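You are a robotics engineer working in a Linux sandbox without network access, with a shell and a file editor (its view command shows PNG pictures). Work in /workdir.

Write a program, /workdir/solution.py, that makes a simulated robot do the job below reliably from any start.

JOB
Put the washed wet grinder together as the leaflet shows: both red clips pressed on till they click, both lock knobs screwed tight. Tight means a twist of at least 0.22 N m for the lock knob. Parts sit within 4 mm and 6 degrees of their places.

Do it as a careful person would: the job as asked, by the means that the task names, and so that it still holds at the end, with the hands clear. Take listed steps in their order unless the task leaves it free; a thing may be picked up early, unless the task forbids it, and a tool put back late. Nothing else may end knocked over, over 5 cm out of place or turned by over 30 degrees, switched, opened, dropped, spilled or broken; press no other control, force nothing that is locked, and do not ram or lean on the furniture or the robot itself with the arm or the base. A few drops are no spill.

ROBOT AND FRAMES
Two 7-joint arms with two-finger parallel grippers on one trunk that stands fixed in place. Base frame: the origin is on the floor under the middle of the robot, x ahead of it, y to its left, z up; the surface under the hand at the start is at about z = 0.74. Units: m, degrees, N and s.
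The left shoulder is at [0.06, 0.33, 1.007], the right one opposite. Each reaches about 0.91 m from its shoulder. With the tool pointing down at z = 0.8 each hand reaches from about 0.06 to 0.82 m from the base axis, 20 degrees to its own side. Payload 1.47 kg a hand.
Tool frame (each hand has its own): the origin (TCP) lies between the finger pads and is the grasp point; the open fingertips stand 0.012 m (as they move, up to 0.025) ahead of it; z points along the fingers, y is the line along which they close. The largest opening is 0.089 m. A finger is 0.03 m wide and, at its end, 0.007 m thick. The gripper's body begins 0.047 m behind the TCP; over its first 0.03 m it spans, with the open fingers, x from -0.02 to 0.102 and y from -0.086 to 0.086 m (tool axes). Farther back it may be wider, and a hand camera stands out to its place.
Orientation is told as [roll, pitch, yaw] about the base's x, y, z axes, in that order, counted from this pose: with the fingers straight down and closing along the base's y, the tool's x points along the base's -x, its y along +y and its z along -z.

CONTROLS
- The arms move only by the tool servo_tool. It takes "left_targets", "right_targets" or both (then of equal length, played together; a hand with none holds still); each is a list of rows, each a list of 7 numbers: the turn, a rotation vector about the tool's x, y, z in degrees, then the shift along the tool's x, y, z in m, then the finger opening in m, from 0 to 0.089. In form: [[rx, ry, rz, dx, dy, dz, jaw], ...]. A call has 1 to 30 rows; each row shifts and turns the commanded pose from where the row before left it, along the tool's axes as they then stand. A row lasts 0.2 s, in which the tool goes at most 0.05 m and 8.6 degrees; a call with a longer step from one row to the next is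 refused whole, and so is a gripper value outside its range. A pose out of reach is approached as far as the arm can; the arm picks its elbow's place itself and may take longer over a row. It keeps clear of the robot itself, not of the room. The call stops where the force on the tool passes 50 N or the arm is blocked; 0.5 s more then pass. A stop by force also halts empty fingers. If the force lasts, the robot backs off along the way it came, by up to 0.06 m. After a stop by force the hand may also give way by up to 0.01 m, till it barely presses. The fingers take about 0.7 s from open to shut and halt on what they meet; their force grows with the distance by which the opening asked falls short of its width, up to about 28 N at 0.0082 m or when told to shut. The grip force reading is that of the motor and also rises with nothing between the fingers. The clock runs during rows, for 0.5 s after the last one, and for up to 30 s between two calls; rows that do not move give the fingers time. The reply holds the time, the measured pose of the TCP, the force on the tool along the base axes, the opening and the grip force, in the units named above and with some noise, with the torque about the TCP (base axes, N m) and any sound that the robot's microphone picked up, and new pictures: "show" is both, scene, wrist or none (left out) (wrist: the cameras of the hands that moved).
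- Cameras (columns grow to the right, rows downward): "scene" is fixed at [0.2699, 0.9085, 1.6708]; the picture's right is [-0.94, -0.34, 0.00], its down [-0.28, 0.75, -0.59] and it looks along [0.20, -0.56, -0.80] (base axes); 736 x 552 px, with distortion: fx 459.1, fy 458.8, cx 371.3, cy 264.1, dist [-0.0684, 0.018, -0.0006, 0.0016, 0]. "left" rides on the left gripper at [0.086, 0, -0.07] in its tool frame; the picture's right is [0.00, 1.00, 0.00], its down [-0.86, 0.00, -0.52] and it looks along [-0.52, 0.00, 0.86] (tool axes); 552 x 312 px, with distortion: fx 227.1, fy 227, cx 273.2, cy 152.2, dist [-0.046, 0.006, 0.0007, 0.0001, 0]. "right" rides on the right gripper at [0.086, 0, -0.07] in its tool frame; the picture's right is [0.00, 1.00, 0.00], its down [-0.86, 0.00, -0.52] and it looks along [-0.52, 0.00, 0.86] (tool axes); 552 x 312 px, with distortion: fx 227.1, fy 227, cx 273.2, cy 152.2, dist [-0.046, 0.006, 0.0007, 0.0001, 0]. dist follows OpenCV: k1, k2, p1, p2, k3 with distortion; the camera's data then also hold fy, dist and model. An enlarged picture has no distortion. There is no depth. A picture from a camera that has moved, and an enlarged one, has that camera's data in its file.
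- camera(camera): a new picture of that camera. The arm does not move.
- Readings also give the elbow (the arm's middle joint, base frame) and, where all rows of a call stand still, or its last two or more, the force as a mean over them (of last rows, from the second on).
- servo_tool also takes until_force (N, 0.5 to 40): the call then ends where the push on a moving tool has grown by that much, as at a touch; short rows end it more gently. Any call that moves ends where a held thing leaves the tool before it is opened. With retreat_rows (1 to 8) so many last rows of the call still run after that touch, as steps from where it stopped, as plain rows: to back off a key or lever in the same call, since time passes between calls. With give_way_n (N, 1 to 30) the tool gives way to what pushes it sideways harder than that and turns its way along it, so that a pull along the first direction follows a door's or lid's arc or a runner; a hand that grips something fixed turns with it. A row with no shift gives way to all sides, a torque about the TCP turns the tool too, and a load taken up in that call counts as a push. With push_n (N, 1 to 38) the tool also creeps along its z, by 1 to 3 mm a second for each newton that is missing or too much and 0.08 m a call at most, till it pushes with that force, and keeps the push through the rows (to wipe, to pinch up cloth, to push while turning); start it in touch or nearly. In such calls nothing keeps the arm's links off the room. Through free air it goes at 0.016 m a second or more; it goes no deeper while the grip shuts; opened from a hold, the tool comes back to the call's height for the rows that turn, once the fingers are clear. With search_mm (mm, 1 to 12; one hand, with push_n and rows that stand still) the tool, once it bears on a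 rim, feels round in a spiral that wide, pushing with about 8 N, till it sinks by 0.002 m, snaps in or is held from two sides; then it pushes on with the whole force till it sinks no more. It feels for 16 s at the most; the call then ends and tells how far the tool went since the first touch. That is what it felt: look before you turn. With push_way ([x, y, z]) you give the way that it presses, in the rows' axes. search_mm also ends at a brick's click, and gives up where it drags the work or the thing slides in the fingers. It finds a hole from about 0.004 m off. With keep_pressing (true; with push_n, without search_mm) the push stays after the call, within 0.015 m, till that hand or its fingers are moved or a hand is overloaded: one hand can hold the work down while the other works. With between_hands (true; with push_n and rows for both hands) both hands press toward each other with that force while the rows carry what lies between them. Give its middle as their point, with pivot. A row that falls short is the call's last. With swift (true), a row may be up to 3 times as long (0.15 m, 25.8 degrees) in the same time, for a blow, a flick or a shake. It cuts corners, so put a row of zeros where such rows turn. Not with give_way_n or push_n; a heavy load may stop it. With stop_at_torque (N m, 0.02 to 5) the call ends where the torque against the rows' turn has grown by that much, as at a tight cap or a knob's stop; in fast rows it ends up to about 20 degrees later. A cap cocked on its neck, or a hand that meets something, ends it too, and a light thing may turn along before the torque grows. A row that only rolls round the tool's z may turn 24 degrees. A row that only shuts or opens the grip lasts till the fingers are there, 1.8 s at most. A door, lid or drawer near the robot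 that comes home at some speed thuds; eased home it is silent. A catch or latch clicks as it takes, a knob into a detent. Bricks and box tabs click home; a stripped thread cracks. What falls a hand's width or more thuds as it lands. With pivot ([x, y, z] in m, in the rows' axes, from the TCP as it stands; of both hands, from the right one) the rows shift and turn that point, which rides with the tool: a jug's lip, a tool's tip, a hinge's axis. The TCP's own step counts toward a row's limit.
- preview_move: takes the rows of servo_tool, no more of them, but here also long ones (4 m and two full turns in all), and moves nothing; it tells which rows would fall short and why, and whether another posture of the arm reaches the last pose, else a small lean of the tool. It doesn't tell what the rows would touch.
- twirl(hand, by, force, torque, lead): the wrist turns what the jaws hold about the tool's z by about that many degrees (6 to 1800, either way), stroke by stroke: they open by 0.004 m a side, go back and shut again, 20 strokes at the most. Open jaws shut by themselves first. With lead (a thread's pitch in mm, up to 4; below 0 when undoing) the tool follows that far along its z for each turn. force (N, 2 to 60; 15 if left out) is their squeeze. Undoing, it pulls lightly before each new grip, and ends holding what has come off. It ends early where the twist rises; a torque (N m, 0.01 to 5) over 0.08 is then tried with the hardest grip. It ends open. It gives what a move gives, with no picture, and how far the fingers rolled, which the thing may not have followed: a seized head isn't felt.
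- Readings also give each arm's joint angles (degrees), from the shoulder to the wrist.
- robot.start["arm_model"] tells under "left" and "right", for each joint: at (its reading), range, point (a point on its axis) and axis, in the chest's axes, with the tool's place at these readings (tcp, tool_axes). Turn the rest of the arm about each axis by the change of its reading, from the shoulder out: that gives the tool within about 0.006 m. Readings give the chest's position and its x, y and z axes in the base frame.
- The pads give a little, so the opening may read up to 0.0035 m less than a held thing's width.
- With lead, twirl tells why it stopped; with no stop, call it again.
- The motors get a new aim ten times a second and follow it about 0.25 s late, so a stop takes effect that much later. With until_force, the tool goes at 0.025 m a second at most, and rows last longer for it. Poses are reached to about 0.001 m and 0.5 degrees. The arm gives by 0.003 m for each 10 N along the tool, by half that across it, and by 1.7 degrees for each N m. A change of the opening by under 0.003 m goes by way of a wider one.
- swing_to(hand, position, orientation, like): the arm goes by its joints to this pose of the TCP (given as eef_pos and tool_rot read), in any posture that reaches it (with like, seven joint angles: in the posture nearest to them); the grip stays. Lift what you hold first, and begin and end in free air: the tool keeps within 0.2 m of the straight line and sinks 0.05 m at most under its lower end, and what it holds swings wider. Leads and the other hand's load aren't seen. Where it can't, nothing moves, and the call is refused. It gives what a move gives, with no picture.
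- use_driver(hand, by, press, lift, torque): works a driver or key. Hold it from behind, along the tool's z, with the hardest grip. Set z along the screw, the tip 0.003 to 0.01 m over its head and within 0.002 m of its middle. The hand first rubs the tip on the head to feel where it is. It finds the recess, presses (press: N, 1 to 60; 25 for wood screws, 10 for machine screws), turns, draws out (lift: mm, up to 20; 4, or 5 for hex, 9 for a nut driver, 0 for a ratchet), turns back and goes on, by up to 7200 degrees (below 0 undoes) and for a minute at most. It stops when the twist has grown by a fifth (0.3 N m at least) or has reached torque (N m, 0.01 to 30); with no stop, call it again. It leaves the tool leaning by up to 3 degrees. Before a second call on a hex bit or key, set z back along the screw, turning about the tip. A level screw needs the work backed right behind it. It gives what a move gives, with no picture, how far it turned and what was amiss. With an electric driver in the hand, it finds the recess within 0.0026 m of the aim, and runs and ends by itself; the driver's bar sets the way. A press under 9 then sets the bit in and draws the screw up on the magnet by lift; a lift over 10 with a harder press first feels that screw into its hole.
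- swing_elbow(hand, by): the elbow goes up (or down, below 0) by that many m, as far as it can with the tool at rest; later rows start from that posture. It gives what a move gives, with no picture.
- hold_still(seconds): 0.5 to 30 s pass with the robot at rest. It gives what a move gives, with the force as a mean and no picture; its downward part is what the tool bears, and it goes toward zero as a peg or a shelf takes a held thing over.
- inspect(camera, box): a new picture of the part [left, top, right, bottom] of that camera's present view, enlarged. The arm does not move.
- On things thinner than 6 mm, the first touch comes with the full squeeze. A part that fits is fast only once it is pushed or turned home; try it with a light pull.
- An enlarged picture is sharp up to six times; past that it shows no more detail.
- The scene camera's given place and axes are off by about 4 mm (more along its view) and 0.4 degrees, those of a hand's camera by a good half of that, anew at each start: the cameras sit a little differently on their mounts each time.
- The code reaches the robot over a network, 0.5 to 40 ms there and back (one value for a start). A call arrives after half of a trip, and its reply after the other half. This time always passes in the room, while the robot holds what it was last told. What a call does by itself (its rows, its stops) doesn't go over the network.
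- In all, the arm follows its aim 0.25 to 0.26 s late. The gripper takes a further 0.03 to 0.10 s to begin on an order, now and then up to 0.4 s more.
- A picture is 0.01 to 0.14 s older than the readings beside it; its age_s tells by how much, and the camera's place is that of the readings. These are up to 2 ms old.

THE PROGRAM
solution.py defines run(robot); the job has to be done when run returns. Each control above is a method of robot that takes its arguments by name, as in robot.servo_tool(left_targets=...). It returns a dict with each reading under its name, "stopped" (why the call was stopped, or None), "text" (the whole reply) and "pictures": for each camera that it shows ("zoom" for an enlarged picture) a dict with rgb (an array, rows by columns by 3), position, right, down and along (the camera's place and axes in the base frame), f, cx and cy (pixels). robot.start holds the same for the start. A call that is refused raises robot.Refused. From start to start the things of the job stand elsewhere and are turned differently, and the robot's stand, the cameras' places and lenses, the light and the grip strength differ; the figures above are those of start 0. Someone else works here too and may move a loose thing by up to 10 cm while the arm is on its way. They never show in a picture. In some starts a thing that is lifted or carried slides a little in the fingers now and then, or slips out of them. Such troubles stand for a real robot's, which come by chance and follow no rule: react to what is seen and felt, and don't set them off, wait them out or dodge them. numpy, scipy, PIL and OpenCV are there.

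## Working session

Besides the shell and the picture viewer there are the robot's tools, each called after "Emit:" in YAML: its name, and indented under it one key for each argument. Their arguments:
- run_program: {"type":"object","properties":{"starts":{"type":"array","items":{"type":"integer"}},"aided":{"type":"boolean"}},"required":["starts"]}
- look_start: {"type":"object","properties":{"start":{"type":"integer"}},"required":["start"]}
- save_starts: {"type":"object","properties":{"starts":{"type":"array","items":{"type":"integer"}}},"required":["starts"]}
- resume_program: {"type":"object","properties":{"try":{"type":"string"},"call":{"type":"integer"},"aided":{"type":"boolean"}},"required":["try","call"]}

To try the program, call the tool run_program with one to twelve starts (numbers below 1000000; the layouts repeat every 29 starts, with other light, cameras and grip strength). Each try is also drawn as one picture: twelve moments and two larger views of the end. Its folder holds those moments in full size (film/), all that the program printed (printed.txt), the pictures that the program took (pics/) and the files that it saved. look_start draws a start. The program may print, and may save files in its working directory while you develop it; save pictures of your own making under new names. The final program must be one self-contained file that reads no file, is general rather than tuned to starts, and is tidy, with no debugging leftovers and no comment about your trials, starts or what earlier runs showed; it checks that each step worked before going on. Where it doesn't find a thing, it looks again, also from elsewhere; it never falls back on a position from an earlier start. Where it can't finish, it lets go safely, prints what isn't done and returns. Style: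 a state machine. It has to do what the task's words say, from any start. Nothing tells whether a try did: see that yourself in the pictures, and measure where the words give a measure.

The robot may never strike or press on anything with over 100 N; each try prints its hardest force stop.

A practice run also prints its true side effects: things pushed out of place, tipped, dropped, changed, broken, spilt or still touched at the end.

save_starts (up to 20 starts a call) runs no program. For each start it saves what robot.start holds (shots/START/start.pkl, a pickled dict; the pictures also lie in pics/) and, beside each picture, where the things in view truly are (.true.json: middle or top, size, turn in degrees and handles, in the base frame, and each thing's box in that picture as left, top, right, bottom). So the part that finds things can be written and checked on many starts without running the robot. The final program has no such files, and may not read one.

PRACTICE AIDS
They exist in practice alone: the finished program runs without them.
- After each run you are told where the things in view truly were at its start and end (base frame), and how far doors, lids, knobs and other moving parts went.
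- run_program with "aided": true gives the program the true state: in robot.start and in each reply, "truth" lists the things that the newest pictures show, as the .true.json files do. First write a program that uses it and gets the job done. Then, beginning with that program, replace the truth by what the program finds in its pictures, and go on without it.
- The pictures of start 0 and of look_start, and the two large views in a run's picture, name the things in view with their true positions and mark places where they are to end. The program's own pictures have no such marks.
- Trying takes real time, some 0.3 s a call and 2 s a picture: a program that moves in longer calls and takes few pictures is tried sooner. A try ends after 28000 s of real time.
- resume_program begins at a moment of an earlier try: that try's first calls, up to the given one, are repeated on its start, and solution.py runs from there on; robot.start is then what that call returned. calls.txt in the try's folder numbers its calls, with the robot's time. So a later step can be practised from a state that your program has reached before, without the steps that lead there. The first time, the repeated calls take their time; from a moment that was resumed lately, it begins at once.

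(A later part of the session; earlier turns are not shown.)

```bash
cd /workdir; cat src/h_job.py; cat dev/sum.sh dev/lg.sh dev/sub.py dev/off.py /tmp/t8.py
```

```text
# ---------------------------------------------------------------- the job

LOOKOUTS = ((0.32, 0.2), (0.32, 0.6), (0.64, 0.6), (0.64, 0.15), (0.64, -0.15), (0.32, -0.22))
CLOSER_LOOKOUTS = tuple(itertools.product((0.28, 0.5, 0.72), (-0.32, -0.05, 0.2, 0.45, 0.72)))
PATIENCE = 8
SEATED = 2 * MM
TIGHT = 0.31


class Job:
    """The state machine: each state is a method that returns the next one."""

    def __init__(self, robot):
        self.rig = Rig(robot)
        self.bench = Bench(self.rig)
        self.eyes = Eyes(self.bench)
        self.planner = Planner(self.bench)
        self.open_seats = [(step, seat) for step in STEPS for seat in step.seats]
        self.move = self.step = self.seat = self.suspect = None
        self.views = []
        self.setbacks = self.searches = self.tries = 0

    def run(self):
        state = self.survey
        while state:
            state = self.attempt(state)

    def attempt(self, state):
        try:
            return state()
        except (Setback, ValueError, IndexError, cv2.error) as setback:
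            print(f"{state.__name__}: {setback}")
            self.setbacks += 1
            return self.recover if self.setbacks <= PATIENCE else self.give_up

    # finding the parts

    def survey(self):
        self.eyes.find_leaflet()
        for place in LOOKOUTS:
            hand = self.eyes.look_out(np.r_[place, TABLE], 0.45, (180, 90, 270))
            if hand:
                self.eyes.scan(hand)
        return self.search if self.bench.missing() else self.calibrate

    def search(self):
        """Look again, first at the place where something went amiss, then from other places, till nothing is missing."""
        spins = np.roll([180, 90, 270, 30], self.searches)
        self.searches += 1
        places = list(CLOSER_LOOKOUTS)
        doubtful = [thing.middle[:2] for thing in self.bench.loose() if thing.score <= CLEAR]
        if self.suspect is None and doubtful:
            self.suspect = doubtful[0]
        if self.suspect is not None:
            places = [self.suspect] + sorted(places, key=lambda place: np.linalg.norm(self.suspect - place))
        self.suspect = None
        for count, place in enumerate(places):
            hand = self.eyes.look_out(np.r_[place, TABLE], 0.38, spins)
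            if hand:
                if not count:
                    self.eyes.recheck(hand)
                self.eyes.scan(hand)
                if not self.bench.missing():
                    break
        return self.choose

    def calibrate(self):
        for hand in self.rig.hands:
            if not hand.calibrated:
                self.eyes.calibrate(hand)
        if not any(hand.calibrated for hand in self.rig.hands):
            self.bench.things.remove(self.bench.one(BASE))
            raise Setback("the base couldn't be measured")
        self.eyes.refit()
        self.bench.note_places()
        return self.choose

    def choose(self):
        """Plan the next part's way to its seat, if need be by way of a free spot."""
        self.move = None
        if not self.open_seats:
            return self.finish
        step = self.step = self.open_seats[0][0]
        loose = self.bench.loose(step.kind)
        if not loose or not self.bench.all(BASE):
            raise Setback(f"the {(BASE if loose else step.kind).name} wasn't found")
        fitters = {hand: cost for hand, cost in zip(self.rig.hands, (0.0, 1.5)) if hand.calibrated}
        if not fitters:
            return self.calibrate
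        support = self.bench.one(step.support)
        targets = [frame for owner, seat in self.open_seats if owner is step
                   for frame in alike(step.kind, support.frame @ seat)]
        direct = self.move = cheapest(self.planner.fitting(fitters, thing, step, targets) for thing in loose)
        if direct is None or direct.cost > 8:
            self.move = cheapest([direct] + [self.planner.relay(fitters, thing, step, targets) for thing in loose])
        if self.move is None:
            self.suspect = loose[0].middle[:2]
            raise Setback(f"no way was found to grip the {step.kind.name}")
        self.seat = inverse(support.frame) @ self.move.target if self.move is direct else None
        self.move.thing.frame, self.tries = self.move.origin, 0
        return self.approach

    # taking a part

    def approach(self):
        """Come over the part in two stages, measuring it at each."""
        move, hand, thing = self.move, self.move.hand, self.move.thing
        clear = move.depth + 0.012
        self.bench.make_way(hand)
        hand.set_jaw(min(hand.jaw, move.opening))
        if not self.bench.travel(hand, hand.above(thing.frame @ move.grip, clear + 0.06)):
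            raise Setback(f"there is no way to the {thing.kind.name}")
        hand.set_jaw(move.opening)
        for nearer in (False, True):
            if nearer:
                hand.go([raised(thing.frame @ move.grip, clear)], 0.005, until_force=7)
                hand.wait()
            if not self.eyes.relocate(hand, thing):
                self.forget(thing)
                return self.search
            if distance(thing.frame, move.origin) > 0.006 or angle_between(thing.frame, move.origin) > 8:
                return self.choose
        return self.take

    def take(self):
        move, hand, thing = self.move, self.move.hand, self.move.thing
        goal = thing.frame @ move.grip
        hand.go([raised(goal, hand.tool[2, 3] - goal[2, 3] - 0.003), goal], 0.004, until_force=7)
        hand.set_jaw(0)
        if not self.holds():
            raise Setback(f"the fingers missed the {thing.kind.name}")
        self.eyes.measure_grip(hand, thing)
        hand.load, move.origin = thing, thing.frame
        return self.lift

    def lift(self):
        hand, thing = self.move.hand, self.move.thing
        if thing.kind is DRUM:
            hand.go([self.holding(tipped(thing.frame, angle)) for angle in np.linspace(0, HANGING, 18)[1:]], 0.008, 2.5)
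        hand.go([raised(hand.command, 0.025)], 0.008)
        return self.carry

    def holds(self):
        return -0.0045 < self.move.hand.width - self.move.handle.width < 0.003

    def holding(self, frame):
        """The tool's pose at which the held part is at that pose."""
        return frame @ inverse(self.move.thing.in_hand)

    @property
    def landing(self):
        """The tool's pose at which the held part comes to rest."""
        target = self.move.target
        return self.holding(tipped(on_foot(target), HANGING) if self.move.thing.kind is DRUM else target)

    @property
    def entry(self):
        return 0.0 if self.seat is None else self.step.entry

    @property
    def shortfall(self):
        """How far the held part is above the place that it can be pushed to."""
        return self.move.hand.tool[2, 3] - self.landing[2, 3] - (0.0 if self.seat is None else self.step.thread)

    # putting it in place

    def carry(self):
        """Take the part over its place, stopping where the camera can still see the seat under it."""
        hand = self.move.hand
        goals = [hand.above(self.landing, self.entry + HOVER + more) for more in (0.045, 0.0)]
        if not any(self.bench.travel(hand, goal) for goal in goals):
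            raise Setback(f"there is no way to carry the {hand.load.kind.name}")
        if self.seat is not None:
            self.views = self.eyes.view_support(hand, self.bench.one(self.step.support), self.move.target)
        hand.go(goals[1:], 0.005, until_force=7)
        return self.align

    def align(self):
        """Measure the part and its support with the same camera, so that the camera's errors cancel."""
        move, hand = self.move, self.move.hand
        if not self.holds():
            raise Setback(f"the {move.thing.kind.name} is no longer in the fingers")
        self.eyes.measure_slide(hand)
        if self.seat is not None:
            support = self.bench.one(self.step.support)
            self.views = self.views + self.eyes.view_support(hand, support, move.target)
            move.target = self.eyes.measure_support(hand, support, self.views) @ self.seat
        self.views = []
        return self.insert

    def insert(self):
        hand, goal = self.move.hand, self.landing
        for rise in (0.014, 0.009, 0.004):
            hand.go([raised(goal, self.entry + rise)], 0.005, until_force=7)
        if not hand.feel([raised(goal, -0.008)], 0.002, 4 if hand.load.kind is DRUM else 6):
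            raise Setback(f"the {hand.load.kind.name} met nothing at its place")
        hand.wait()
        return self.settle

    def settle(self):
        """Go on by how far down the part has got."""
        kind = self.move.thing.kind
        if kind is DRUM:
            return self.roll_down
        if self.seat is None:
            return self.release
        if self.shortfall > SEATED:
            return self.ease
        return {CLIP: self.click, KNOB: self.screw}.get(kind, self.release)

    def ease(self):
        """The part has stopped short: let it find its way in under a light push, else lift it and measure again."""
        hand = self.move.hand
        for options in ({}, {"give_way_n": 2}, {"search_mm": 4}):
            if options:
                hand.press_down(8, 10, **options)
            self.eyes.measure_slide(hand)
            if self.shortfall <= SEATED:
                return self.settle
        self.tries += 1
        if self.tries > 2:
            raise Setback(f"the {hand.load.kind.name} doesn't go on")
        hand.go([raised(hand.tool, max(0.0, self.entry - self.shortfall) + 0.01)], 0.005, until_force=12)
        return self.carry

    def roll_down(self):
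        hand, target = self.move.hand, self.move.target
        if self.shortfall > 0.005:
            raise Setback("the drum met something above its place")
        last = 3.2 if on_foot(target) is not target else 0.0
        hand.go([self.holding(tipped(on_foot(target), angle)) for angle in np.linspace(HANGING, last, 18)], 0.006, 2)
        hand.go([self.holding(target)], 0.003, 1)
        return self.release

    def click(self):
        """Press the clip on till it is heard to take."""
        hand = self.move.hand
        for force in (5, 8):
            if not self.heard_click():
                hand.feel([raised(hand.tool, -0.008)], 0.001, force)
        if not self.heard_click():
            raise Setback("the clip didn't click")
        return self.release

    def heard_click(self):
        return any("snap" in sound or "click" in sound for sound in self.rig.sounds)

    def screw(self):
        """Turn the knob down its stud till it is tight on the lock arm."""
        hand = self.move.hand
        for _ in range(8):
            reply = hand.use("twirl", by=1800, force=15, torque=TIGHT, lead=1.25)
            if "rose to the torque" in reply["text"]:
                break
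        else:
            raise Setback("the knob doesn't come tight")
        hand.jaw = hand.width
        return self.release

    def release(self):
        move, hand, thing = self.move, self.move.hand, self.move.thing
        thing.frame = nearest_alike(thing.kind, hand.tool @ thing.in_hand, move.target)
        hand.set_jaw(move.handle.width + RELEASE)
        hand.load = None
        self.withdraw(hand, move.depth + 0.01)
        return self.verify

    def withdraw(self, hand, clear):
        """Lift the hand off the part, and on to where the camera has it all in view."""
        start = hand.tool
        hand.go([raised(start, clear)], 0.005, until_force=10)
        hand.go([hand.above(start, clear + 0.03)], 0.02)

    def verify(self):
        move, hand, thing = self.move, self.move.hand, self.move.thing
        if self.seat is None:
            thing.frame = move.target
            if self.eyes.relocate(hand, thing):
                return self.choose
            self.forget(thing)
            return self.search
        support = self.bench.one(self.step.support)
        entry = min((entry for entry in self.open_seats if entry[0] is self.step),
                    key=lambda entry: distance(entry[1], self.seat))
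        seat = nearest_alike(thing.kind, support.frame @ entry[1], move.target if thing.kind.period else support.frame)
        seen = self.eyes.measure_fitted(hand, thing)
        for spin in (180, 90, 270):
            if not sits(thing.kind, seen, seat) and self.eyes.look_from(hand, thing.middle, 0.2, spin):
                seen = self.eyes.measure_fitted(hand, thing)
        if not sits(thing.kind, seen, seat):
            self.forget(thing)
            raise Setback(f"the {thing.kind.name} isn't seen in its place")
        thing.frame = seat @ turn("z", heading(inverse(seat) @ seen) if thing.kind is CRADLE else 0)
        thing.support, thing.score = support, 1.0
        self.open_seats = [other for other in self.open_seats if other is not entry]
        self.planner.failed, self.rig.sounds, self.setbacks = [], [], 0
        return self.choose

    # when something goes wrong

    def forget(self, thing):
        self.suspect = thing.middle[:2]
        self.bench.things.remove(thing)

    def recover(self):
        """Get clear, put back what is still held, and look again."""
        move, self.rig.sounds = self.move, []
        if move is None:
            return self.search
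        hand, thing = move.hand, move.thing
        self.planner.failed.append((hand, move.origin @ move.grip))
        hand.wait(3)
        if hand.load and self.holds():
            hand.follow([raised(hand.tool, 0.03)], 0.005, until_force=15)
            move.target, self.seat = move.origin, None
            return self.carry
        if hand.load:
            thing.frame, hand.load = hand.tool @ thing.in_hand, None
            self.forget(thing)
        self.move, self.suspect = None, thing.middle[:2]
        hand.set_jaw(max(hand.jaw, move.handle.width + RELEASE))
        self.withdraw(hand, move.depth + 0.01)
        return self.search

    def give_up(self):
        for hand in self.rig.hands:
            with contextlib.suppress(Setback):
                if hand.load:
                    hand.follow([raised(hand.tool, TABLE - hand.tool[2, 3])], 0.004, until_force=6)
                    hand.set_jaw(hand.width + RELEASE + 0.004)
                    hand.load = None
                    self.withdraw(hand, 0.04)
        print("Not done:", ", ".join(step.kind.name for step, _ in self.open_seats))
        return self.finish

    def finish(self):
        for hand in self.rig.hands:
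            with contextlib.suppress(Setback):
                self.bench.travel(hand, hand.park)
        if not self.open_seats:
            print("The grinder is put together.")
        return None


def sits(kind, frame, seat):
    """Whether a part seen at `frame` is in its seat; the cradle is free to turn on its bush."""
    if frame is None:
        return False
    off = inverse(seat) @ nearest_alike(kind, frame, seat)
    slant = math.degrees(math.asin(abs(off[2, 0]))) if kind is STONE else lean(off)
    return (np.linalg.norm(apply(off, kind.middle) - kind.middle) < 0.003 and slant < 4.5
            and abs(heading(off)) < (20 if kind is CRADLE else 5.5))
#!/bin/bash
# sum.sh run : one block per part
grep -E "PLAN|SETBACK|ERROR|Error|measure_|shortfall|left at|heard|twirl|calibrate .*s " /workdir/runs/$1*/log.txt | sed -e 's/ T\[[^]]*\]//' -e 's/ Q\[[^]]*\]//' -e 's/ [0-9.]*s / /' -e 's/measure_//' -e 's/ l0.0 tilt/ t/' -e 's/ l0.0//g' | cut -c1-${W:-170}
#!/bin/bash
# lg.sh run [from] [to] : compact log
sed -e 's/\(left\|right\) joints allow a turn about the tool.s z of: \[[^]]*\]//' -e 's/the force on the tool changed by as much as was asked.*/FORCE/' -e "${T:-s/ T\[[^]]*\]//}" -e "${Q:-s/ Q\[[^]]*\]//}" /workdir/runs/$1*/log.txt | sed -n "${2:-1},${3:-\$}p" | cut -c1-${W:-220}
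A,B,C,D,E,F,G,H=[__import__('glob').glob(f'/workdir/src/{k}_*.py')[0] for k in 'abcdefgh']
def sub(p,a,b):
    s=open(p).read();assert s.count(a)==1,(p,a,s.count(a));open(p,'w').write(s.replace(a,b))
def cut(p,a,b,new):
    s=open(p).read();i=s.index(a);k=s.index(b,i) if b else len(s);open(p,'w').write(s[:i]+new+s[k:])
import sys,glob,pickle,time; sys.path.insert(0,'/workdir/dev')
for f in sorted(glob.glob('/workdir/src/[a-y]_*.py')): exec(compile(open(f).read(),f,'exec'))
from mont import mont
np.set_printoptions(suppress=True,linewidth=200)
class Fake:
    def __init__(s,n): s.start=pickle.load(open(f'/workdir/shots/{n}/start.pkl','rb'))
KINDS={k.name:k for k in (BASE,LEAFLET,COUPLER,DRUM,BUSH,CRADLE,STONE,CLIP,WIPER,LID,ARM,KNOB)}
def truth_frame(t):
    off={'grinder base':(0.047,0),'green wiper':(0.005,0.012),'lock arm':(0.0875,0),'leaflet':(0,0.0965)}.get(t['name'],(0,0))
    return shift(*t['centre'][:2],TABLE)@turn('z',t['yaw'])@shift(-off[0],-off[1])
def load(n):
    d=glob.glob(f'/workdir/runs/01[123]_start{n}/z.pkl')[0]
    S,T,log=pickle.load(open(d,'rb'))
    mounts={'left':np.eye(4),'right':np.eye(4)};V=[]
    for tag,side,pic,tool,w in S:
        v=View(pic,mounts[side]);v.tool=tool;v.screens=[(finger_shape(w,1.2),tool)];v.tag=tag;v.side=side;V.append(v)
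    things=[Thing(KINDS[t['name']],truth_frame(t)) for t in T]
    if n==9: things=[t for t in things if not(t.kind is CRADLE and t.frame[0,3]>0.28)]
    return V,things,log
def draw(v,items,scale=1,screens=(),gamma=0.8):
    im=cv2.resize(v.rgb,None,fx=scale,fy=scale,interpolation=cv2.INTER_CUBIC)
    im=np.clip((im/255.)**gamma*255,0,255).astype(np.uint8)
    for shape,frame in items:
        m=Match(v,shape,frame,screens)
        for p in m.pixels: cv2.circle(im,tuple(np.round(((p+0.5)*scale-0.5)*16).astype(int).tolist()),10,(0,255,0),-1,cv2.LINE_AA,4)
    return im
def load_cal(n):
    V,things,log=load(n);M=pickle.load(open('/workdir/dev/mounts.pkl','rb'))[n]
    for v in V:
        if v.side=='left': v.mount[:]=M[0]
        elif n not in (9,10,12): v.mount[:]=M[1]
    return [v for v in V if v.tag=='survey'],things
def run_data(run):
    ST,V=pickle.load(open(glob.glob(f'/workdir/runs/{run}*/z.pkl')[0],'rb'));out={}
    for d in V:
        pic=dict(d['pic']);pic['rgb']=cv2.imdecode(pic['rgb'],1);v=View(pic,d['mount']);v.tool=v.stated@inverse(CAMERA);v.screens=[(finger_shape(d['width'],1.2),v.tool)];v.truth=d['truth'];v.side=d['side'];v.grip=d['width'];out[d['n']]=v
    return ST,out
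def things_of(S):
    out=[]
    for name,d,*_ in S['things']:
        t=Thing({**KINDS,'arm pedestal':PEDESTAL}[name],None);t.__dict__.update(d);out.append(t)
    for t,e in zip(out,S['things']):
        if len(e)>2 and e[2] is not None: t.support=out[e[2]]
    return out
def save(ims,name='a',cols=2):
    h=max(i.shape[0] for i in ims);w=max(i.shape[1] for i in ims)
    ims=[cv2.copyMakeBorder(i,0,h-i.shape[0],0,w-i.shape[1],0) for i in ims]
    while len(ims)%cols: ims.append(np.zeros_like(ims[0]))
    cv2.imwrite(f'/workdir/pics/{name}.png',np.vstack([np.hstack(ims[i:i+cols]) for i in range(0,len(ims),cols)])[...,::-1])
def job_at(run,idx):
    import io,os
    ST,V=pickle.load(open(glob.glob(f'/workdir/runs/{run}*/z.pkl')[0],'rb'))
    class R: start=ST['start']
    job=Job(R());src=open('/workdir/dev/hook.py').read();a=src.index('def restore');b=src.index('def wrap_log')
    g=dict(globals());g['KINDS']={**KINDS,'arm pedestal':PEDESTAL};g['N']=[0];exec(src[a:b],g);g['restore'](job,ST['list'][idx]);return job
exec(open('/workdir/dev/off.py').read())
def why(b,h,goal):
    gj=h.posture(goal);print('goal joints',None if gj is None else np.degrees(gj).round(),'now',np.degrees(h.joints).round(),h.tool[:3,3].round(3))
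    for margin,bulge in itertools.product((0.03,0.014),(0,-0.08,0.07,-0.16)):
        P=b.arch(h,h.sweep(goal,gj,bulge),margin)
        if not P: print(margin,bulge,'arch none');continue
        j=h.joints;oj=b.rig.other(h).joints;msg='ok'
        for c,f in enumerate(P):
            j=h.solve(f,j)
            if j is None: msg=f'ik {c}/{len(P)} {f[:3,3].round(3)}';break
            if c>1 and not b.arm_fits(h,j,oj):
                apart=np.linalg.norm(h.outline(j)[:,None]-b.rig.other(h).outline(oj),axis=2).min()
                msg=f'fit {c}/{len(P)} {f[:3,3].round(3)} apart {apart:.3f} gap {b.gap(h.links(j),b.all(PEDESTAL),0.1):.3f}';break
        print(margin,bulge,msg)
if __name__=='__main__':
    job=job_at('022_start14',177);why(job.bench,job.rig.right,job.rig.right.park)
    job=job_at('022_start0',35);mv=job.move;why(job.bench,mv.hand,mv.hand.above(mv.thing.frame@mv.grip,mv.depth+0.072))
    print(job.rig.right.tool[:3,3],np.degrees(job.rig.right.joints).round())
```

```bash
cd /workdir; export OMP_NUM_THREADS=1 OPENBLAS_NUM_THREADS=1; grep -nE "^==|SETBACK|PLAN" runs/023_start1/log.txt | head -40; grep -A16 "refit" runs/023_start1/log.txt | head -40
```

```text
1:== survey #0 n0 real 0 cpu 2
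58:== calibrate #1 n56 real 310 cpu 50
115:== choose #2 n117 real 435 cpu 61
116: PLAN 3s black coupler right cost 3.3 pitch 0  from [279.1 301.1 0.0] h88.7 l0.0 to [450.1 230.1 86.5] h90.0 l0.0
117:== approach #3 n117 real 439 cpu 64
128:== take #4 n127 real 465 cpu 65
133:== lift #5 n131 real 472 cpu 65
135:== carry #6 n132 real 474 cpu 65
139:== align #7 n137 real 485 cpu 66
144:== insert #8 n142 real 493 cpu 66
151:== settle #9 n147 real 504 cpu 66
152:== release #10 n147 real 504 cpu 66
157:== verify #11 n150 real 508 cpu 66
160:== choose #12 n152 real 510 cpu 67
161:!! SETBACK no way was found to grip the grinder drum
162:== recover #13 n152 real 521 cpu 74
163:== search #14 n152 real 521 cpu 74
192:== choose #15 n165 real 550 cpu 77
193:!! SETBACK no way was found to grip the grinder drum
194:== recover #16 n165 real 567 cpu 86
195:== search #17 n165 real 567 cpu 86
220:== choose #18 n174 real 591 cpu 89
221:!! SETBACK no way was found to grip the grinder drum
222:== recover #19 n174 real 610 cpu 97
223:== search #20 n174 real 610 cpu 97
248:== choose #21 n183 real 641 cpu 102
249:!! SETBACK no way was found to grip the grinder drum
250:== recover #22 n183 real 650 cpu 110
251:== search #23 n183 real 650 cpu 110
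275:== choose #24 n191 real 674 cpu 113
276:!! SETBACK no way was found to grip the grinder drum
277:== recover #25 n191 real 683 cpu 120
278:== search #26 n191 real 683 cpu 120
303:== choose #27 n200 real 713 cpu 123
304:!! SETBACK no way was found to grip the grinder drum
305:== recover #28 n200 real 728 cpu 132
306:== search #29 n200 real 728 cpu 132
331:== choose #30 n209 real 754 cpu 135
332:!! SETBACK no way was found to grip the grinder drum
333:== recover #31 n209 real 762 cpu 143
 refit 0.0s 
    grinder base 1.00 [450.1 230.1 1.5] h-90.0 l0.0 true [450.0 229.0 0.0] h-90.0 l0.0 tilt0
    grinder drum 0.73 [347.2 502.9 0.0] h-1.0 l0.0 true [349.0 497.0 0.0] h-72.0 l0.0 tilt0
    drum lid 0.86 [636.0 580.4 0.0] h0.5 l0.0 true [638.0 575.0 0.0] h-77.0 l0.0 tilt0
    roller cradle 0.61 [309.2 -98.7 -0.0] h82.7 l0.0 true [311.0 -105.0 0.0] h-97.0 l0.0 tilt0
    red clip 0.79 [301.1 126.2 -0.0] h143.8 l0.0 true [304.0 121.0 0.0] h-37.0 l0.0 tilt0
    red clip 0.77 [289.0 79.3 -0.0] h125.6 l0.0 true [291.0 74.0 0.0] h-55.0 l0.0 tilt0
    black coupler 0.87 [279.1 301.1 0.0] h88.7 l0.0 true [282.0 296.0 0.0] h89.0 l0.0 tilt0
    white bush 0.91 [233.4 214.3 -0.0] h3.2 l0.0 true [236.0 209.0 0.0] h97.0 l0.0 tilt0
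    green wiper 0.73 [453.8 718.0 0.0] h-125.0 l0.0 true [459.0 720.0 0.0] h-125.0 l0.0 tilt0
    green wiper 0.70 [343.5 684.0 0.0] h67.6 l0.0 true [348.3 683.9 0.0] h68.0 l0.0 tilt0
    leaflet 0.53 [708.2 116.3 0.0] h-68.2 l0.0 true [644.2 153.4 0.0] h-74.0 l0.0 tilt0
    lock arm 0.81 [637.9 -250.2 -0.0] h-180.0 l0.0 true [639.5 -257.0 0.0] h180.0 l0.0 tilt0
    lock knob 0.69 [357.5 -272.3 0.0] h-2.8 l0.0 true [360.0 -278.0 0.0] h11.0 l0.0 tilt0
    lock knob 0.67 [270.9 -237.0 0.0] h-1.1 l0.0 true [273.0 -242.0 0.0] h176.0 l0.0 tilt0
    roller stone 0.64 [481.8 -85.0 -0.0] h34.3 l0.0 true [484.0 -90.0 0.0] h-146.0 l0.0 tilt0
    roller stone 0.49 [364.3 -374.3 -0.0] h95.4 l0.0 true [364.0 -374.0 0.0] h-84.0 l0.0 tilt0 missing []
```

```bash
cd /workdir; grep -nE "^==|SETBACK|PLAN" runs/023_start9/log.txt | sed -n 18,70p; grep -A16 "refit" runs/023_start9/log.txt | head -20
```

```text
260:== approach #15 n234 real 816 cpu 133
268:== take #16 n241 real 833 cpu 134
273:== lift #17 n245 real 840 cpu 134
276:== carry #18 n247 real 853 cpu 134
286:== align #19 n258 real 880 cpu 135
291:== insert #20 n263 real 887 cpu 135
298:== settle #21 n268 real 898 cpu 135
299:== roll_down #22 n268 real 898 cpu 135
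303:== release #23 n271 real 918 cpu 135
308:== verify #24 n274 real 925 cpu 135
311:== choose #25 n276 real 927 cpu 135
312:!! SETBACK the white bush wasn't found
313:== recover #26 n276 real 927 cpu 135
314:== search #27 n276 real 927 cpu 135
362:== choose #28 n309 real 984 cpu 139
363: PLAN 7s white bush right cost 5.8 pitch 0  from [219.8 250.9 -0.0] h-13.2 l0.0 to [450.3 229.0 114.0] h-15.0 l0.0
364:== approach #29 n309 real 995 cpu 147
368:!! SETBACK there is no way to the white bush
369:== recover #30 n312 real 1012 cpu 153
374:== search #31 n316 real 1021 cpu 153
408:== choose #32 n335 real 1076 cpu 168
409: PLAN 10s white bush right cost 5.8 pitch 0  from [219.7 255.2 -0.0] h-13.2 l0.0 to [450.3 229.0 114.0] h-15.0 l0.0
410:== approach #33 n335 real 1089 cpu 178
417:!! SETBACK there is no way to the white bush
418:== recover #34 n341 real 1115 cpu 186
423:== search #35 n345 real 1126 cpu 186
452:== choose #36 n359 real 1160 cpu 196
453: PLAN 9s white bush right cost 5.9 pitch 0  from [218.6 251.8 -0.0] h-13.2 l0.0 to [450.3 229.0 114.0] h-15.0 l0.0
454:== approach #37 n359 real 1174 cpu 205
459:!! SETBACK there is no way to the white bush
460:== recover #38 n363 real 1197 cpu 211
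465:== search #39 n367 real 1204 cpu 211
494:== choose #40 n381 real 1261 cpu 229
495: PLAN 10s white bush right cost 5.9 pitch 0  from [218.8 252.0 -0.0] h-13.2 l0.0 to [450.3 229.0 114.0] h30.0 l0.0
496:== approach #41 n381 real 1276 cpu 238
501:!! SETBACK there is no way to the white bush
502:== recover #42 n385 real 1298 cpu 244
507:== search #43 n389 real 1305 cpu 244
542:== choose #44 n409 real 1351 cpu 256
543: PLAN 9s white bush right cost 5.9 pitch 0  from [219.9 254.6 0.0] h-13.2 l0.0 to [450.3 229.0 114.0] h30.0 l0.0
544:== approach #45 n409 real 1363 cpu 265
552:!! SETBACK there is no way to the white bush
553:== recover #46 n416 real 1388 cpu 272
558:== search #47 n420 real 1396 cpu 272
592:== choose #48 n439 real 1453 cpu 288
593: PLAN 10s white bush right cost 5.9 pitch 12  from [219.8 254.4 0.0] h-13.2 l0.0 to [450.3 229.0 114.0] h-60.0 l0.0
594:== approach #49 n439 real 1467 cpu 298
601:!! SETBACK there is no way to the white bush
602:== recover #50 n445 real 1493 cpu 305
607:== search #51 n449 real 1502 cpu 305
636:== choose #52 n463 real 1538 cpu 314
637: PLAN 9s white bush right cost 7.1 pitch 0  from [218.6 251.7 0.0] h-13.2 l0.0 to [450.3 229.0 114.0] h-60.0 l0.0
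638:== approach #53 n463 real 1549 cpu 323
 refit 0.0s 
    grinder base 1.00 [450.3 229.1 0.0] h-90.0 l0.0 true [450.0 229.0 0.0] h-90.0 l0.0 tilt0
    grinder drum 0.77 [352.8 513.7 -0.0] h1.4 l0.0 true [353.0 515.0 0.0] h-90.0 l0.0 tilt0
    drum lid 0.88 [602.0 543.5 0.0] h1.1 l0.0 true [602.0 545.0 0.0] h-90.0 l0.0 tilt0
    red clip 0.78 [283.6 126.4 -0.0] h-2.4 l0.0 true [284.0 127.0 0.0] h178.0 l0.0 tilt0
    red clip 0.76 [299.2 272.9 -0.0] h121.6 l0.0 true [299.0 274.0 0.0] h122.0 l0.0 tilt0
    black coupler 0.67 [268.3 67.7 0.0] h1.4 l0.0 true [268.0 66.0 0.0] h92.0 l0.0 tilt0
    leaflet 0.58 [726.1 259.4 -0.0] h-90.4 l0.0 true [722.5 260.0 0.0] h-90.0 l0.0 tilt0
    green wiper 0.74 [382.7 766.3 0.0] h-12.6 l0.0 true [381.4 767.4 0.0] h-13.0 l0.0 tilt0
    green wiper 0.56 [577.6 718.3 -0.0] h151.7 l0.0 true [579.3 719.1 0.0] h157.0 l0.0 tilt0
    lock arm 0.84 [460.3 -97.1 0.0] h-22.8 l0.0 true [461.5 -96.8 0.0] h-23.0 l0.0 tilt0
    lock knob 0.54 [495.5 -272.5 0.0] h0.4 l0.0 true [496.0 -272.0 0.0] h-135.0 l0.0 tilt0
    roller stone 0.54 [640.0 47.5 0.0] h81.8 l0.0 true [640.0 47.0 0.0] h82.0 l0.0 tilt0
    lock knob 0.51 [286.3 -290.5 0.0] h-1.4 l0.0 true [287.0 -291.0 0.0] h-176.0 l0.0 tilt0
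    roller cradle 0.57 [299.3 -105.2 0.0] h92.5 l0.0 true [299.0 -106.0 0.0] h-87.0 l0.0 tilt0
    roller stone 0.45 [359.5 -299.1 0.0] h87.4 l0.0 true [360.0 -299.0 0.0] h-92.0 l0.0 tilt0 missing ['white bush']
== choose #4 n199 real 723 cpu 123
```

```bash
cd /workdir; grep -E "calibrate" runs/023_start*/log.txt | grep mount | cut -c1-260; grep -E "^    leaflet" runs/023_start*/log.txt | awk '!s[$1]++' | cut -c1-200
```

```text
runs/023_start1/log.txt: calibrate 4.9s False [ 0.06  0.31  0.14  0.88  0.39  0.8   0.07  0.33  0.18  0.11 -0.06  0.2 ] mount [0.0 0.0 0.0][0.0 0.0 0.0] base [448.1 234.7 -0.0] h-90.1 l0.0 true [450.0 229.0 0.0] h-90.0 l0.0 tilt0
runs/023_start1/log.txt: calibrate 5.3s True [0.4  0.8  0.81 0.86 0.49 0.82 0.43 0.8  0.82 0.75 0.5  0.83] mount [0.1 0.5 -1.3][0.1 0.0 -0.0] base [450.1 230.1 1.5] h-90.0 l0.0 true [450.0 229.0 0.0] h-90.0 l0.0 tilt0
runs/023_start10/log.txt: calibrate 4.7s True [0.49 0.82 0.83 0.92 0.46 0.83 0.48 0.84 0.82 0.83 0.31 0.81] mount [-0.8 -0.0 -1.0][-0.1 0.1 -0.1] base [449.5 229.3 -0.1] h-90.0 l0.0 true [450.0 229.0 0.0] h-90.0 l0.0 tilt0
runs/023_start10/log.txt: calibrate 4.8s True [0.34 0.8  0.77 0.9  0.51 0.83 0.5  0.82 0.82 0.72 0.52 0.83] mount [-4.2 -1.4 0.0][0.1 0.2 -0.2] base [449.5 229.3 -0.1] h-90.0 l0.0 true [450.0 229.0 0.0] h-90.0 l0.0 tilt0
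runs/023_start11/log.txt: calibrate 4.4s True [0.47 0.81 0.84 0.9  0.47 0.83 0.51 0.85 0.8  0.81 0.33 0.82] mount [2.3 -1.1 -1.0][-0.1 -0.1 -0.1] base [499.5 230.3 0.4] h-90.0 l0.0 true [500.0 229.0 0.0] h-90.0 l0.0 tilt0
runs/023_start11/log.txt: calibrate 4.4s True [0.43 0.79 0.82 0.89 0.52 0.83 0.81 0.77 0.55 0.85] mount [-0.2 -0.9 3.5][-0.1 0.1 0.0] base [499.5 230.3 0.4] h-90.0 l0.0 true [500.0 229.0 0.0] h-90.0 l0.0 tilt0
runs/023_start12/log.txt: calibrate 5.0s True [0.47 0.82 0.78 0.87 0.52 0.81 0.41 0.81 0.78 0.84 0.34 0.8 ] mount [2.7 -1.1 7.0][-0.1 0.0 0.2] base [498.8 180.1 0.0] h-90.0 l0.1 true [500.0 179.0 0.0] h-90.0 l0.0 tilt0
runs/023_start12/log.txt: calibrate 5.0s True [0.44 0.81 0.8  0.83 0.51 0.82 0.52 0.81 0.82 0.79 0.56 0.83] mount [3.5 1.2 -6.6][-0.1 0.1 0.2] base [498.8 180.1 0.0] h-90.0 l0.1 true [500.0 179.0 0.0] h-90.0 l0.0 tilt0
runs/023_start2/log.txt: calibrate 4.9s True [0.5  0.82 0.83 0.9  0.47 0.82 0.44 0.82 0.8  0.83 0.42 0.8 ] mount [0.0 -2.3 1.2][-0.0 -0.0 0.2] base [500.1 178.6 0.2] h-90.1 l0.0 true [500.0 179.0 0.0] h-90.0 l0.0 tilt0
runs/023_start2/log.txt: calibrate 4.7s True [0.39 0.8  0.8  0.82 0.48 0.82 0.55 0.8  0.82 0.75 0.52 0.83] mount [-0.5 0.4 0.7][0.2 -0.1 -0.0] base [500.1 178.6 0.2] h-90.1 l0.0 true [500.0 179.0 0.0] h-90.0 l0.0 tilt0
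runs/023_start3/log.txt: calibrate 4.7s True [0.46 0.83 0.81 0.78 0.44 0.82 0.56 0.84 0.6  0.74 0.3  0.8 ] mount [1.0 -0.9 -0.9][-0.1 0.3 -0.1] base [550.8 229.3 1.2] h-90.1 l0.0 true [550.0 229.0 0.0] h-90.0 l0.0 tilt0
runs/023_start3/log.txt: calibrate 3.4s True [0.45 0.8  0.82 0.82 0.46 0.83 0.8  0.78] mount [-0.5 -1.5 -2.2][0.0 0.1 -0.2] base [550.8 229.3 1.2] h-90.1 l0.0 true [550.0 229.0 0.0] h-90.0 l0.0 tilt0
runs/023_start4/log.txt: calibrate 4.7s True [0.52 0.8  0.8  0.89 0.47 0.83 0.49 0.83 0.8  0.83 0.3  0.81] mount [0.7 -0.3 4.2][0.1 0.0 -0.0] base [500.9 180.2 0.4] h-90.0 l0.0 true [500.0 179.0 0.0] h-90.0 l0.0 tilt0
runs/023_start4/log.txt: calibrate 4.8s True [0.37 0.81 0.81 0.82 0.49 0.83 0.54 0.82 0.79 0.77 0.56 0.83] mount [1.0 -0.2 -1.3][0.1 -0.1 0.2] base [500.9 180.2 0.4] h-90.0 l0.0 true [500.0 179.0 0.0] h-90.0 l0.0 tilt0
runs/023_start5/log.txt: calibrate 4.7s True [0.44 0.81 0.83 0.91 0.48 0.82 0.47 0.81 0.81 0.85 0.29 0.79] mount [-1.3 0.1 -0.9][0.1 0.1 0.1] base [500.7 180.8 0.1] h-90.0 l0.0 true [500.0 179.0 0.0] h-90.0 l0.0 tilt0
runs/023_start5/log.txt: calibrate 4.6s True [0.39 0.8  0.81 0.82 0.51 0.83 0.54 0.81 0.84 0.79 0.57 0.84] mount [0.1 -0.2 -1.8][0.3 -0.1 0.1] base [500.7 180.8 0.1] h-90.0 l0.0 true [500.0 179.0 0.0] h-90.0 l0.0 tilt0
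runs/023_start6/log.txt: calibrate 4.6s True [0.47 0.81 0.83 0.89 0.47 0.83 0.58 0.85 0.8  0.79 0.38 0.83] mount [-0.0 -0.3 -1.9][-0.0 0.2 -0.1] base [549.3 229.3 0.5] h-90.0 l0.0 true [550.0 229.0 0.0] h-90.0 l0.0 tilt0
runs/023_start6/log.txt: calibrate 3.5s True [0.42 0.82 0.82 0.84 0.5  0.83 0.79 0.8 ] mount [0.6 -0.4 1.1][-0.1 0.0 0.0] base [549.3 229.3 0.5] h-90.0 l0.0 true [550.0 229.0 0.0] h-90.0 l0.0 tilt0
runs/023_start7/log.txt: calibrate 4.7s True [0.53 0.79 0.78 0.89 0.51 0.82 0.53 0.81 0.77 0.77 0.49 0.83] mount [3.4 0.1 -1.0][-0.0 0.0 0.0] base [449.2 280.7 -0.1] h-90.1 l0.0 true [450.0 279.0 0.0] h-90.0 l0.0 tilt0
runs/023_start7/log.txt: calibrate 4.4s True [0.47 0.81 0.74 0.87 0.47 0.83 0.81 0.72 0.53 0.82] mount [-0.6 -0.7 1.5][0.2 -0.0 0.2] base [449.2 280.7 -0.1] h-90.1 l0.0 true [450.0 279.0 0.0] h-90.0 l0.0 tilt0
runs/023_start8/log.txt: calibrate 4.8s True [0.47 0.83 0.83 0.84 0.49 0.84 0.59 0.85 0.76 0.75 0.48 0.83] mount [0.5 -2.5 -1.8][-0.2 0.2 0.1] base [599.1 280.6 -0.1] h-90.0 l0.0 true [600.0 279.0 0.0] h-90.0 l0.0 tilt0
runs/023_start8/log.txt: calibrate 3.7s True [0.46 0.83 0.7  0.83 0.47 0.82 0.79 0.78] mount [-1.6 -0.0 -0.0][-0.1 0.2 -0.0] base [599.1 280.6 -0.1] h-90.0 l0.0 true [600.0 279.0 0.0] h-90.0 l0.0 tilt0
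runs/023_start9/log.txt: calibrate 3.6s True [0.59 0.84 0.81 0.87 0.61 0.86 0.57 0.85 0.77 0.82 0.57 0.85] mount [-2.3 0.9 0.6][-0.2 -0.0 -0.0] base [450.3 229.1 0.0] h-90.0 l0.0 true [450.0 229.0 0.0] h-90.0 l0.0 tilt0
runs/023_start9/log.txt: calibrate 4.3s True [0.58 0.81 0.78 0.88 0.62 0.86 0.61 0.84 0.82 0.76 0.63 0.85] mount [-0.5 -2.0 4.1][-0.0 0.0 -0.1] base [450.3 229.1 0.0] h-90.0 l0.0 true [450.0 229.0 0.0] h-90.0 l0.0 tilt0
runs/023_start1/log.txt:    leaflet 0.53 [708.2 116.3 0.0] h-68.2 l0.0 true [644.2 153.4 0.0] h-74.0 l0.0 tilt0
runs/023_start10/log.txt:    leaflet 0.67 [718.4 227.7 -0.0] h-87.1 l0.0 true [718.6 225.9 0.0] h-87.0 l0.0 tilt0
runs/023_start11/log.txt:    leaflet 0.67 [664.8 165.6 0.0] h-86.2 l0.0 true [667.7 160.3 0.0] h-86.0 l0.0 tilt0
runs/023_start12/log.txt:    leaflet 0.66 [764.5 156.6 0.0] h-90.5 l0.0 true [764.5 155.7 0.0] h-91.0 l0.0 tilt0
runs/023_start2/log.txt:    leaflet 0.66 [765.6 179.1 0.0] h-86.9 l0.0 true [765.6 179.9 0.0] h-87.0 l0.0 tilt0
runs/023_start3/log.txt:    leaflet 0.60 [822.7 269.3 0.0] h-90.8 l0.0 true [823.5 268.7 0.0] h-91.0 l0.0 tilt0
runs/023_start4/log.txt:    leaflet 0.65 [758.9 175.5 0.0] h-88.5 l0.0 true [757.5 175.3 0.0] h-89.0 l0.0 tilt0
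runs/023_start5/log.txt:    leaflet 0.57 [752.8 269.6 -0.0] h-88.7 l0.0 true [753.5 267.3 0.0] h-89.0 l0.0 tilt0
runs/023_start6/log.txt:    leaflet 0.54 [741.5 195.9 -0.0] h-90.2 l0.0 true [740.5 192.0 0.0] h-90.0 l0.0 tilt0 missing []
runs/023_start7/log.txt:    leaflet 0.61 [716.1 230.7 -0.0] h-91.4 l0.0 true [720.5 225.7 0.0] h-91.0 l0.0 tilt0
runs/023_start8/log.txt:    leaflet 0.53 [868.3 312.9 -0.0] h-90.0 l0.0 true [872.5 310.0 0.0] h-90.0 l0.0 tilt0
runs/023_start9/log.txt:    leaflet 0.58 [726.1 259.4 -0.0] h-90.4 l0.0 true [722.5 260.0 0.0] h-90.0 l0.0 tilt0
```

```bash
cd /workdir; dev/lg.sh 023_start1/ 58 115 2>/dev/null || true; sed -n 58,115p runs/023_start1/log.txt | sed -e 's/ T\[[^]]*\]//' | cut -c1-170 | head -60
```

```text
== calibrate #1 n56 real 310 cpu 50
  57 t94 servo r n7  p[331.0 -329.7 359.8] F[-0.2 0.2 -0.7] w88.7 g0 Q[-0.7 -39.9 0.3 129.6 0.4 90.1 -0.6] 
  58 t97 servo l n11  p[454.8 261.9 208.7] F[-0.1 -0.1 0.5] w88.7 g0 Q[-11.6 -12.7 20.4 132.7 5.0 59.4 82.2] 
  59 t98 servo l n1  p[454.8 262.2 208.9] F[-0.3 -0.2 0.5] w88.7 g0 Q[-11.6 -12.8 20.3 132.7 5.1 59.4 82.0] 
  62 t100 servo l n7  p[451.9 68.8 317.8] F[0.4 0.7 -0.1] w88.7 g0 Q[0.0 -2.1 33.2 104.1 1.0 77.6 88.3] 
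  63 t100 servo l n1  p[452.2 69.3 317.3] F[0.0 -0.1 0.4] w88.7 g0 Q[0.0 -2.1 33.1 104.1 1.0 77.6 88.3] 
  65 t103 servo l n9  p[431.4 79.5 313.7] F[-0.2 -0.4 -1.0] w88.7 g0 Q[7.5 -20.2 27.9 125.9 -2.1 56.7 36.3] 
  66 t105 servo l n7  p[417.5 84.8 311.6] F[-0.2 0.0 -0.4] w88.7 g0 Q[23.5 -31.2 10.0 143.6 9.9 36.3 -7.4] 
  67 t105 servo l n1  p[417.6 84.7 311.5] F[-0.4 -0.3 -0.5] w88.7 g0 Q[23.5 -31.1 10.0 143.5 9.9 36.3 -7.3] 
  69 t107 servo l n6  p[412.3 244.2 266.4] F[-0.5 -0.1 -0.6] w88.7 g0 Q[10.2 -45.9 3.5 160.1 5.3 34.9 -3.9] 
  70 t108 servo l n1  p[412.5 243.9 266.6] F[-0.1 0.6 0.6] w88.7 g0 Q[10.2 -45.9 3.6 160.0 5.2 35.0 -3.9] 
  73 t112 servo l n14  p[441.1 207.2 207.9] F[0.2 0.8 0.4] w88.7 g0 Q[35.2 -12.6 -16.2 133.0 -4.4 59.0 -82.1] 
  74 t112 servo l n1  p[441.1 207.2 207.9] F[0.6 0.1 -0.4] w88.7 g0 Q[35.2 -12.6 -16.2 133.0 -4.4 59.0 -82.0] 
  77 t114 servo l n6  p[443.8 56.5 318.6] F[0.1 -0.4 -0.1] w88.7 g0 Q[43.1 -1.6 -7.4 103.7 -0.2 77.9 -89.0] 
  78 t115 servo l n1  p[443.9 57.0 318.3] F[0.1 0.3 -0.6] w88.7 g0 Q[43.0 -1.7 -7.4 103.8 -0.2 77.8 -89.0] 
  80 t117 servo l n9  p[430.4 64.2 336.0] F[0.5 -0.3 0.5] w88.7 g0 Q[43.4 -4.6 -7.4 104.1 -0.4 80.3 -148.5] 
  81 t118 servo l n1  p[430.3 64.2 336.0] F[-0.4 -0.6 0.5] w88.7 g0 Q[43.4 -4.6 -7.4 104.2 -0.4 80.3 -148.4] 
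  83 t120 servo l n6  p[395.2 218.6 252.1] F[0.2 -0.2 0.5] w88.7 g0 Q[35.7 -24.7 -15.0 135.8 -6.6 68.2 -139.2] 
  84 t121 servo l n1  p[395.3 218.6 252.1] F[-0.4 -0.8 -0.7] w88.7 g0 Q[35.7 -24.6 -15.0 135.8 -6.6 68.2 -139.2] 
 calibrate 4.9s False [ 0.06  0.31  0.14  0.88  0.39  0.8   0.07  0.33  0.18  0.11 -0.06  0.2 ] mount [0.0 0.0 0.0][0.0 0.0 0.0] base [448.1 234.7 -0.0] h-90.1 l0.0 true 
  87 t129 servo l n20  p[351.8 520.6 348.3] F[0.7 0.2 -0.9] w88.7 g0 Q[-7.3 -27.0 -19.5 121.0 -8.8 84.7 -41.0] 
  88 t130 servo l n4  p[330.1 550.4 360.1] F[0.6 0.8 -0.3] w88.7 g0 Q[-12.2 -26.8 -20.2 118.8 -8.9 86.7 -30.0] 
  89 t131 swing l n0 {'by': 0.15} p[330.3 550.4 360.1] F[0.2 0.8 -0.2] w88.7 g0 Q[-12.2 -26.8 -20.2 118.7 -8.9 86.7 -30.0] left hand out of reach, approached as far as th
  90 t136 servo r n20  p[424.6 249.6 208.2] F[0.5 0.6 -0.5] w88.7 g0 Q[48.3 52.8 23.3 44.0 -18.4 86.0 -81.6] 
  91 t137 servo r n1  p[424.8 249.4 208.5] F[-0.5 0.0 0.6] w88.7 g0 Q[48.2 52.7 23.3 44.1 -18.4 85.9 -81.5] 
  94 t139 servo r n7  p[441.2 66.9 319.0] F[0.1 0.0 0.1] w88.7 g0 Q[25.5 15.6 24.7 83.9 -6.4 81.9 -84.8] 
  95 t140 servo r n1  p[441.2 67.2 318.9] F[-0.2 0.6 0.1] w88.7 g0 Q[25.6 15.7 24.7 83.8 -6.4 81.9 -84.8] 
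  97 t143 servo r n14  p[421.4 37.3 310.7] F[0.2 -0.3 -1.1] w88.7 g0 Q[17.2 -15.5 26.7 130.0 12.8 33.1 -9.2] 
  98 t144 servo r n1  p[421.4 37.4 310.7] F[-1.0 -0.1 -0.5] w88.7 g0 Q[17.3 -15.5 26.7 130.0 12.8 33.2 -9.2] 
  100 t146 servo r n6  p[427.2 204.6 265.4] F[0.3 0.0 -0.5] w88.7 g0 Q[24.6 16.3 33.4 105.5 -16.6 30.6 10.9] 
  101 t146 servo r n1  p[426.8 204.6 264.6] F[-0.2 0.0 1.3] w88.7 g0 Q[24.7 16.3 33.4 105.7 -16.6 30.5 11.0] 
  104 t150 servo r n14  p[470.3 218.9 208.0] F[0.5 0.0 0.0] w88.7 g0 Q[47.2 51.6 14.3 44.5 -11.2 84.9 91.8] 
  105 t151 servo r n1  p[470.3 219.0 208.1] F[0.2 0.6 -0.5] w88.7 g0 Q[47.1 51.5 14.3 44.7 -11.2 84.8 91.7] 
  108 t153 servo r n7  p[452.8 56.6 317.7] F[-0.1 -0.4 0.2] w88.7 g0 Q[33.7 14.8 13.0 84.0 -3.3 81.4 91.3] 
  109 t154 servo r n1  p[452.9 56.9 317.8] F[0.3 0.9 0.3] w88.7 g0 Q[33.7 14.9 13.0 83.9 -3.4 81.5 91.3] 
  111 t156 servo r n9  p[442.5 46.7 335.9] F[-0.5 -0.8 0.3] w88.7 g0 Q[37.8 11.6 7.8 85.2 -1.8 83.0 150.2] 
  112 t157 servo r n1  p[442.5 46.5 335.9] F[-0.1 0.8 -0.5] w88.7 g0 Q[37.8 11.5 7.8 85.2 -1.8 83.0 150.1] 
  114 t159 servo r n6  p[442.5 180.6 250.3] F[-0.1 -0.4 -0.9] w88.7 g0 Q[46.5 35.6 10.7 64.1 -6.1 81.0 150.7] 
  115 t159 servo r n1  p[442.8 180.3 250.8] F[-0.5 0.0 -0.2] w88.7 g0 Q[46.4 35.5 10.7 64.3 -6.1 80.9 150.7] 
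 calibrate 5.3s True [0.4  0.8  0.81 0.86 0.49 0.82 0.43 0.8  0.82 0.75 0.5  0.83] mount [0.1 0.5 -1.3][0.1 0.0 -0.0] base [450.1 230.1 1.5] h-90.0 l0.0 true [450.0 229.0
 refit 0.0s 
    grinder base 1.00 [450.1 230.1 1.5] h-90.0 l0.0 true [450.0 229.0 0.0] h-90.0 l0.0 tilt0
    grinder drum 0.73 [347.2 502.9 0.0] h-1.0 l0.0 true [349.0 497.0 0.0] h-72.0 l0.0 tilt0
    drum lid 0.86 [636.0 580.4 0.0] h0.5 l0.0 true [638.0 575.0 0.0] h-77.0 l0.0 tilt0
    roller cradle 0.61 [309.2 -98.7 -0.0] h82.7 l0.0 true [311.0 -105.0 0.0] h-97.0 l0.0 tilt0
    red clip 0.79 [301.1 126.2 -0.0] h143.8 l0.0 true [304.0 121.0 0.0] h-37.0 l0.0 tilt0
    red clip 0.77 [289.0 79.3 -0.0] h125.6 l0.0 true [291.0 74.0 0.0] h-55.0 l0.0 tilt0
    black coupler 0.87 [279.1 301.1 0.0] h88.7 l0.0 true [282.0 296.0 0.0] h89.0 l0.0 tilt0
    white bush 0.91 [233.4 214.3 -0.0] h3.2 l0.0 true [236.0 209.0 0.0] h97.0 l0.0 tilt0
    green wiper 0.73 [453.8 718.0 0.0] h-125.0 l0.0 true [459.0 720.0 0.0] h-125.0 l0.0 tilt0
    green wiper 0.70 [343.5 684.0 0.0] h67.6 l0.0 true [348.3 683.9 0.0] h68.0 l0.0 tilt0
    leaflet 0.53 [708.2 116.3 0.0] h-68.2 l0.0 true [644.2 153.4 0.0] h-74.0 l0.0 tilt0
    lock arm 0.81 [637.9 -250.2 -0.0] h-180.0 l0.0 true [639.5 -257.0 0.0] h180.0 l0.0 tilt0
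    lock knob 0.69 [357.5 -272.3 0.0] h-2.8 l0.0 true [360.0 -278.0 0.0] h11.0 l0.0 tilt0
    lock knob 0.67 [270.9 -237.0 0.0] h-1.1 l0.0 true [273.0 -242.0 0.0] h176.0 l0.0 tilt0
    roller stone 0.64 [481.8 -85.0 -0.0] h34.3 l0.0 true [484.0 -90.0 0.0] h-146.0 l0.0 tilt0
    roller stone 0.49 [364.3 -374.3 -0.0] h95.4 l0.0 true [364.0 -374.0 0.0] h-84.0 l0.0 tilt0 missing []
== choose #2 n117 real 435 cpu 61
```

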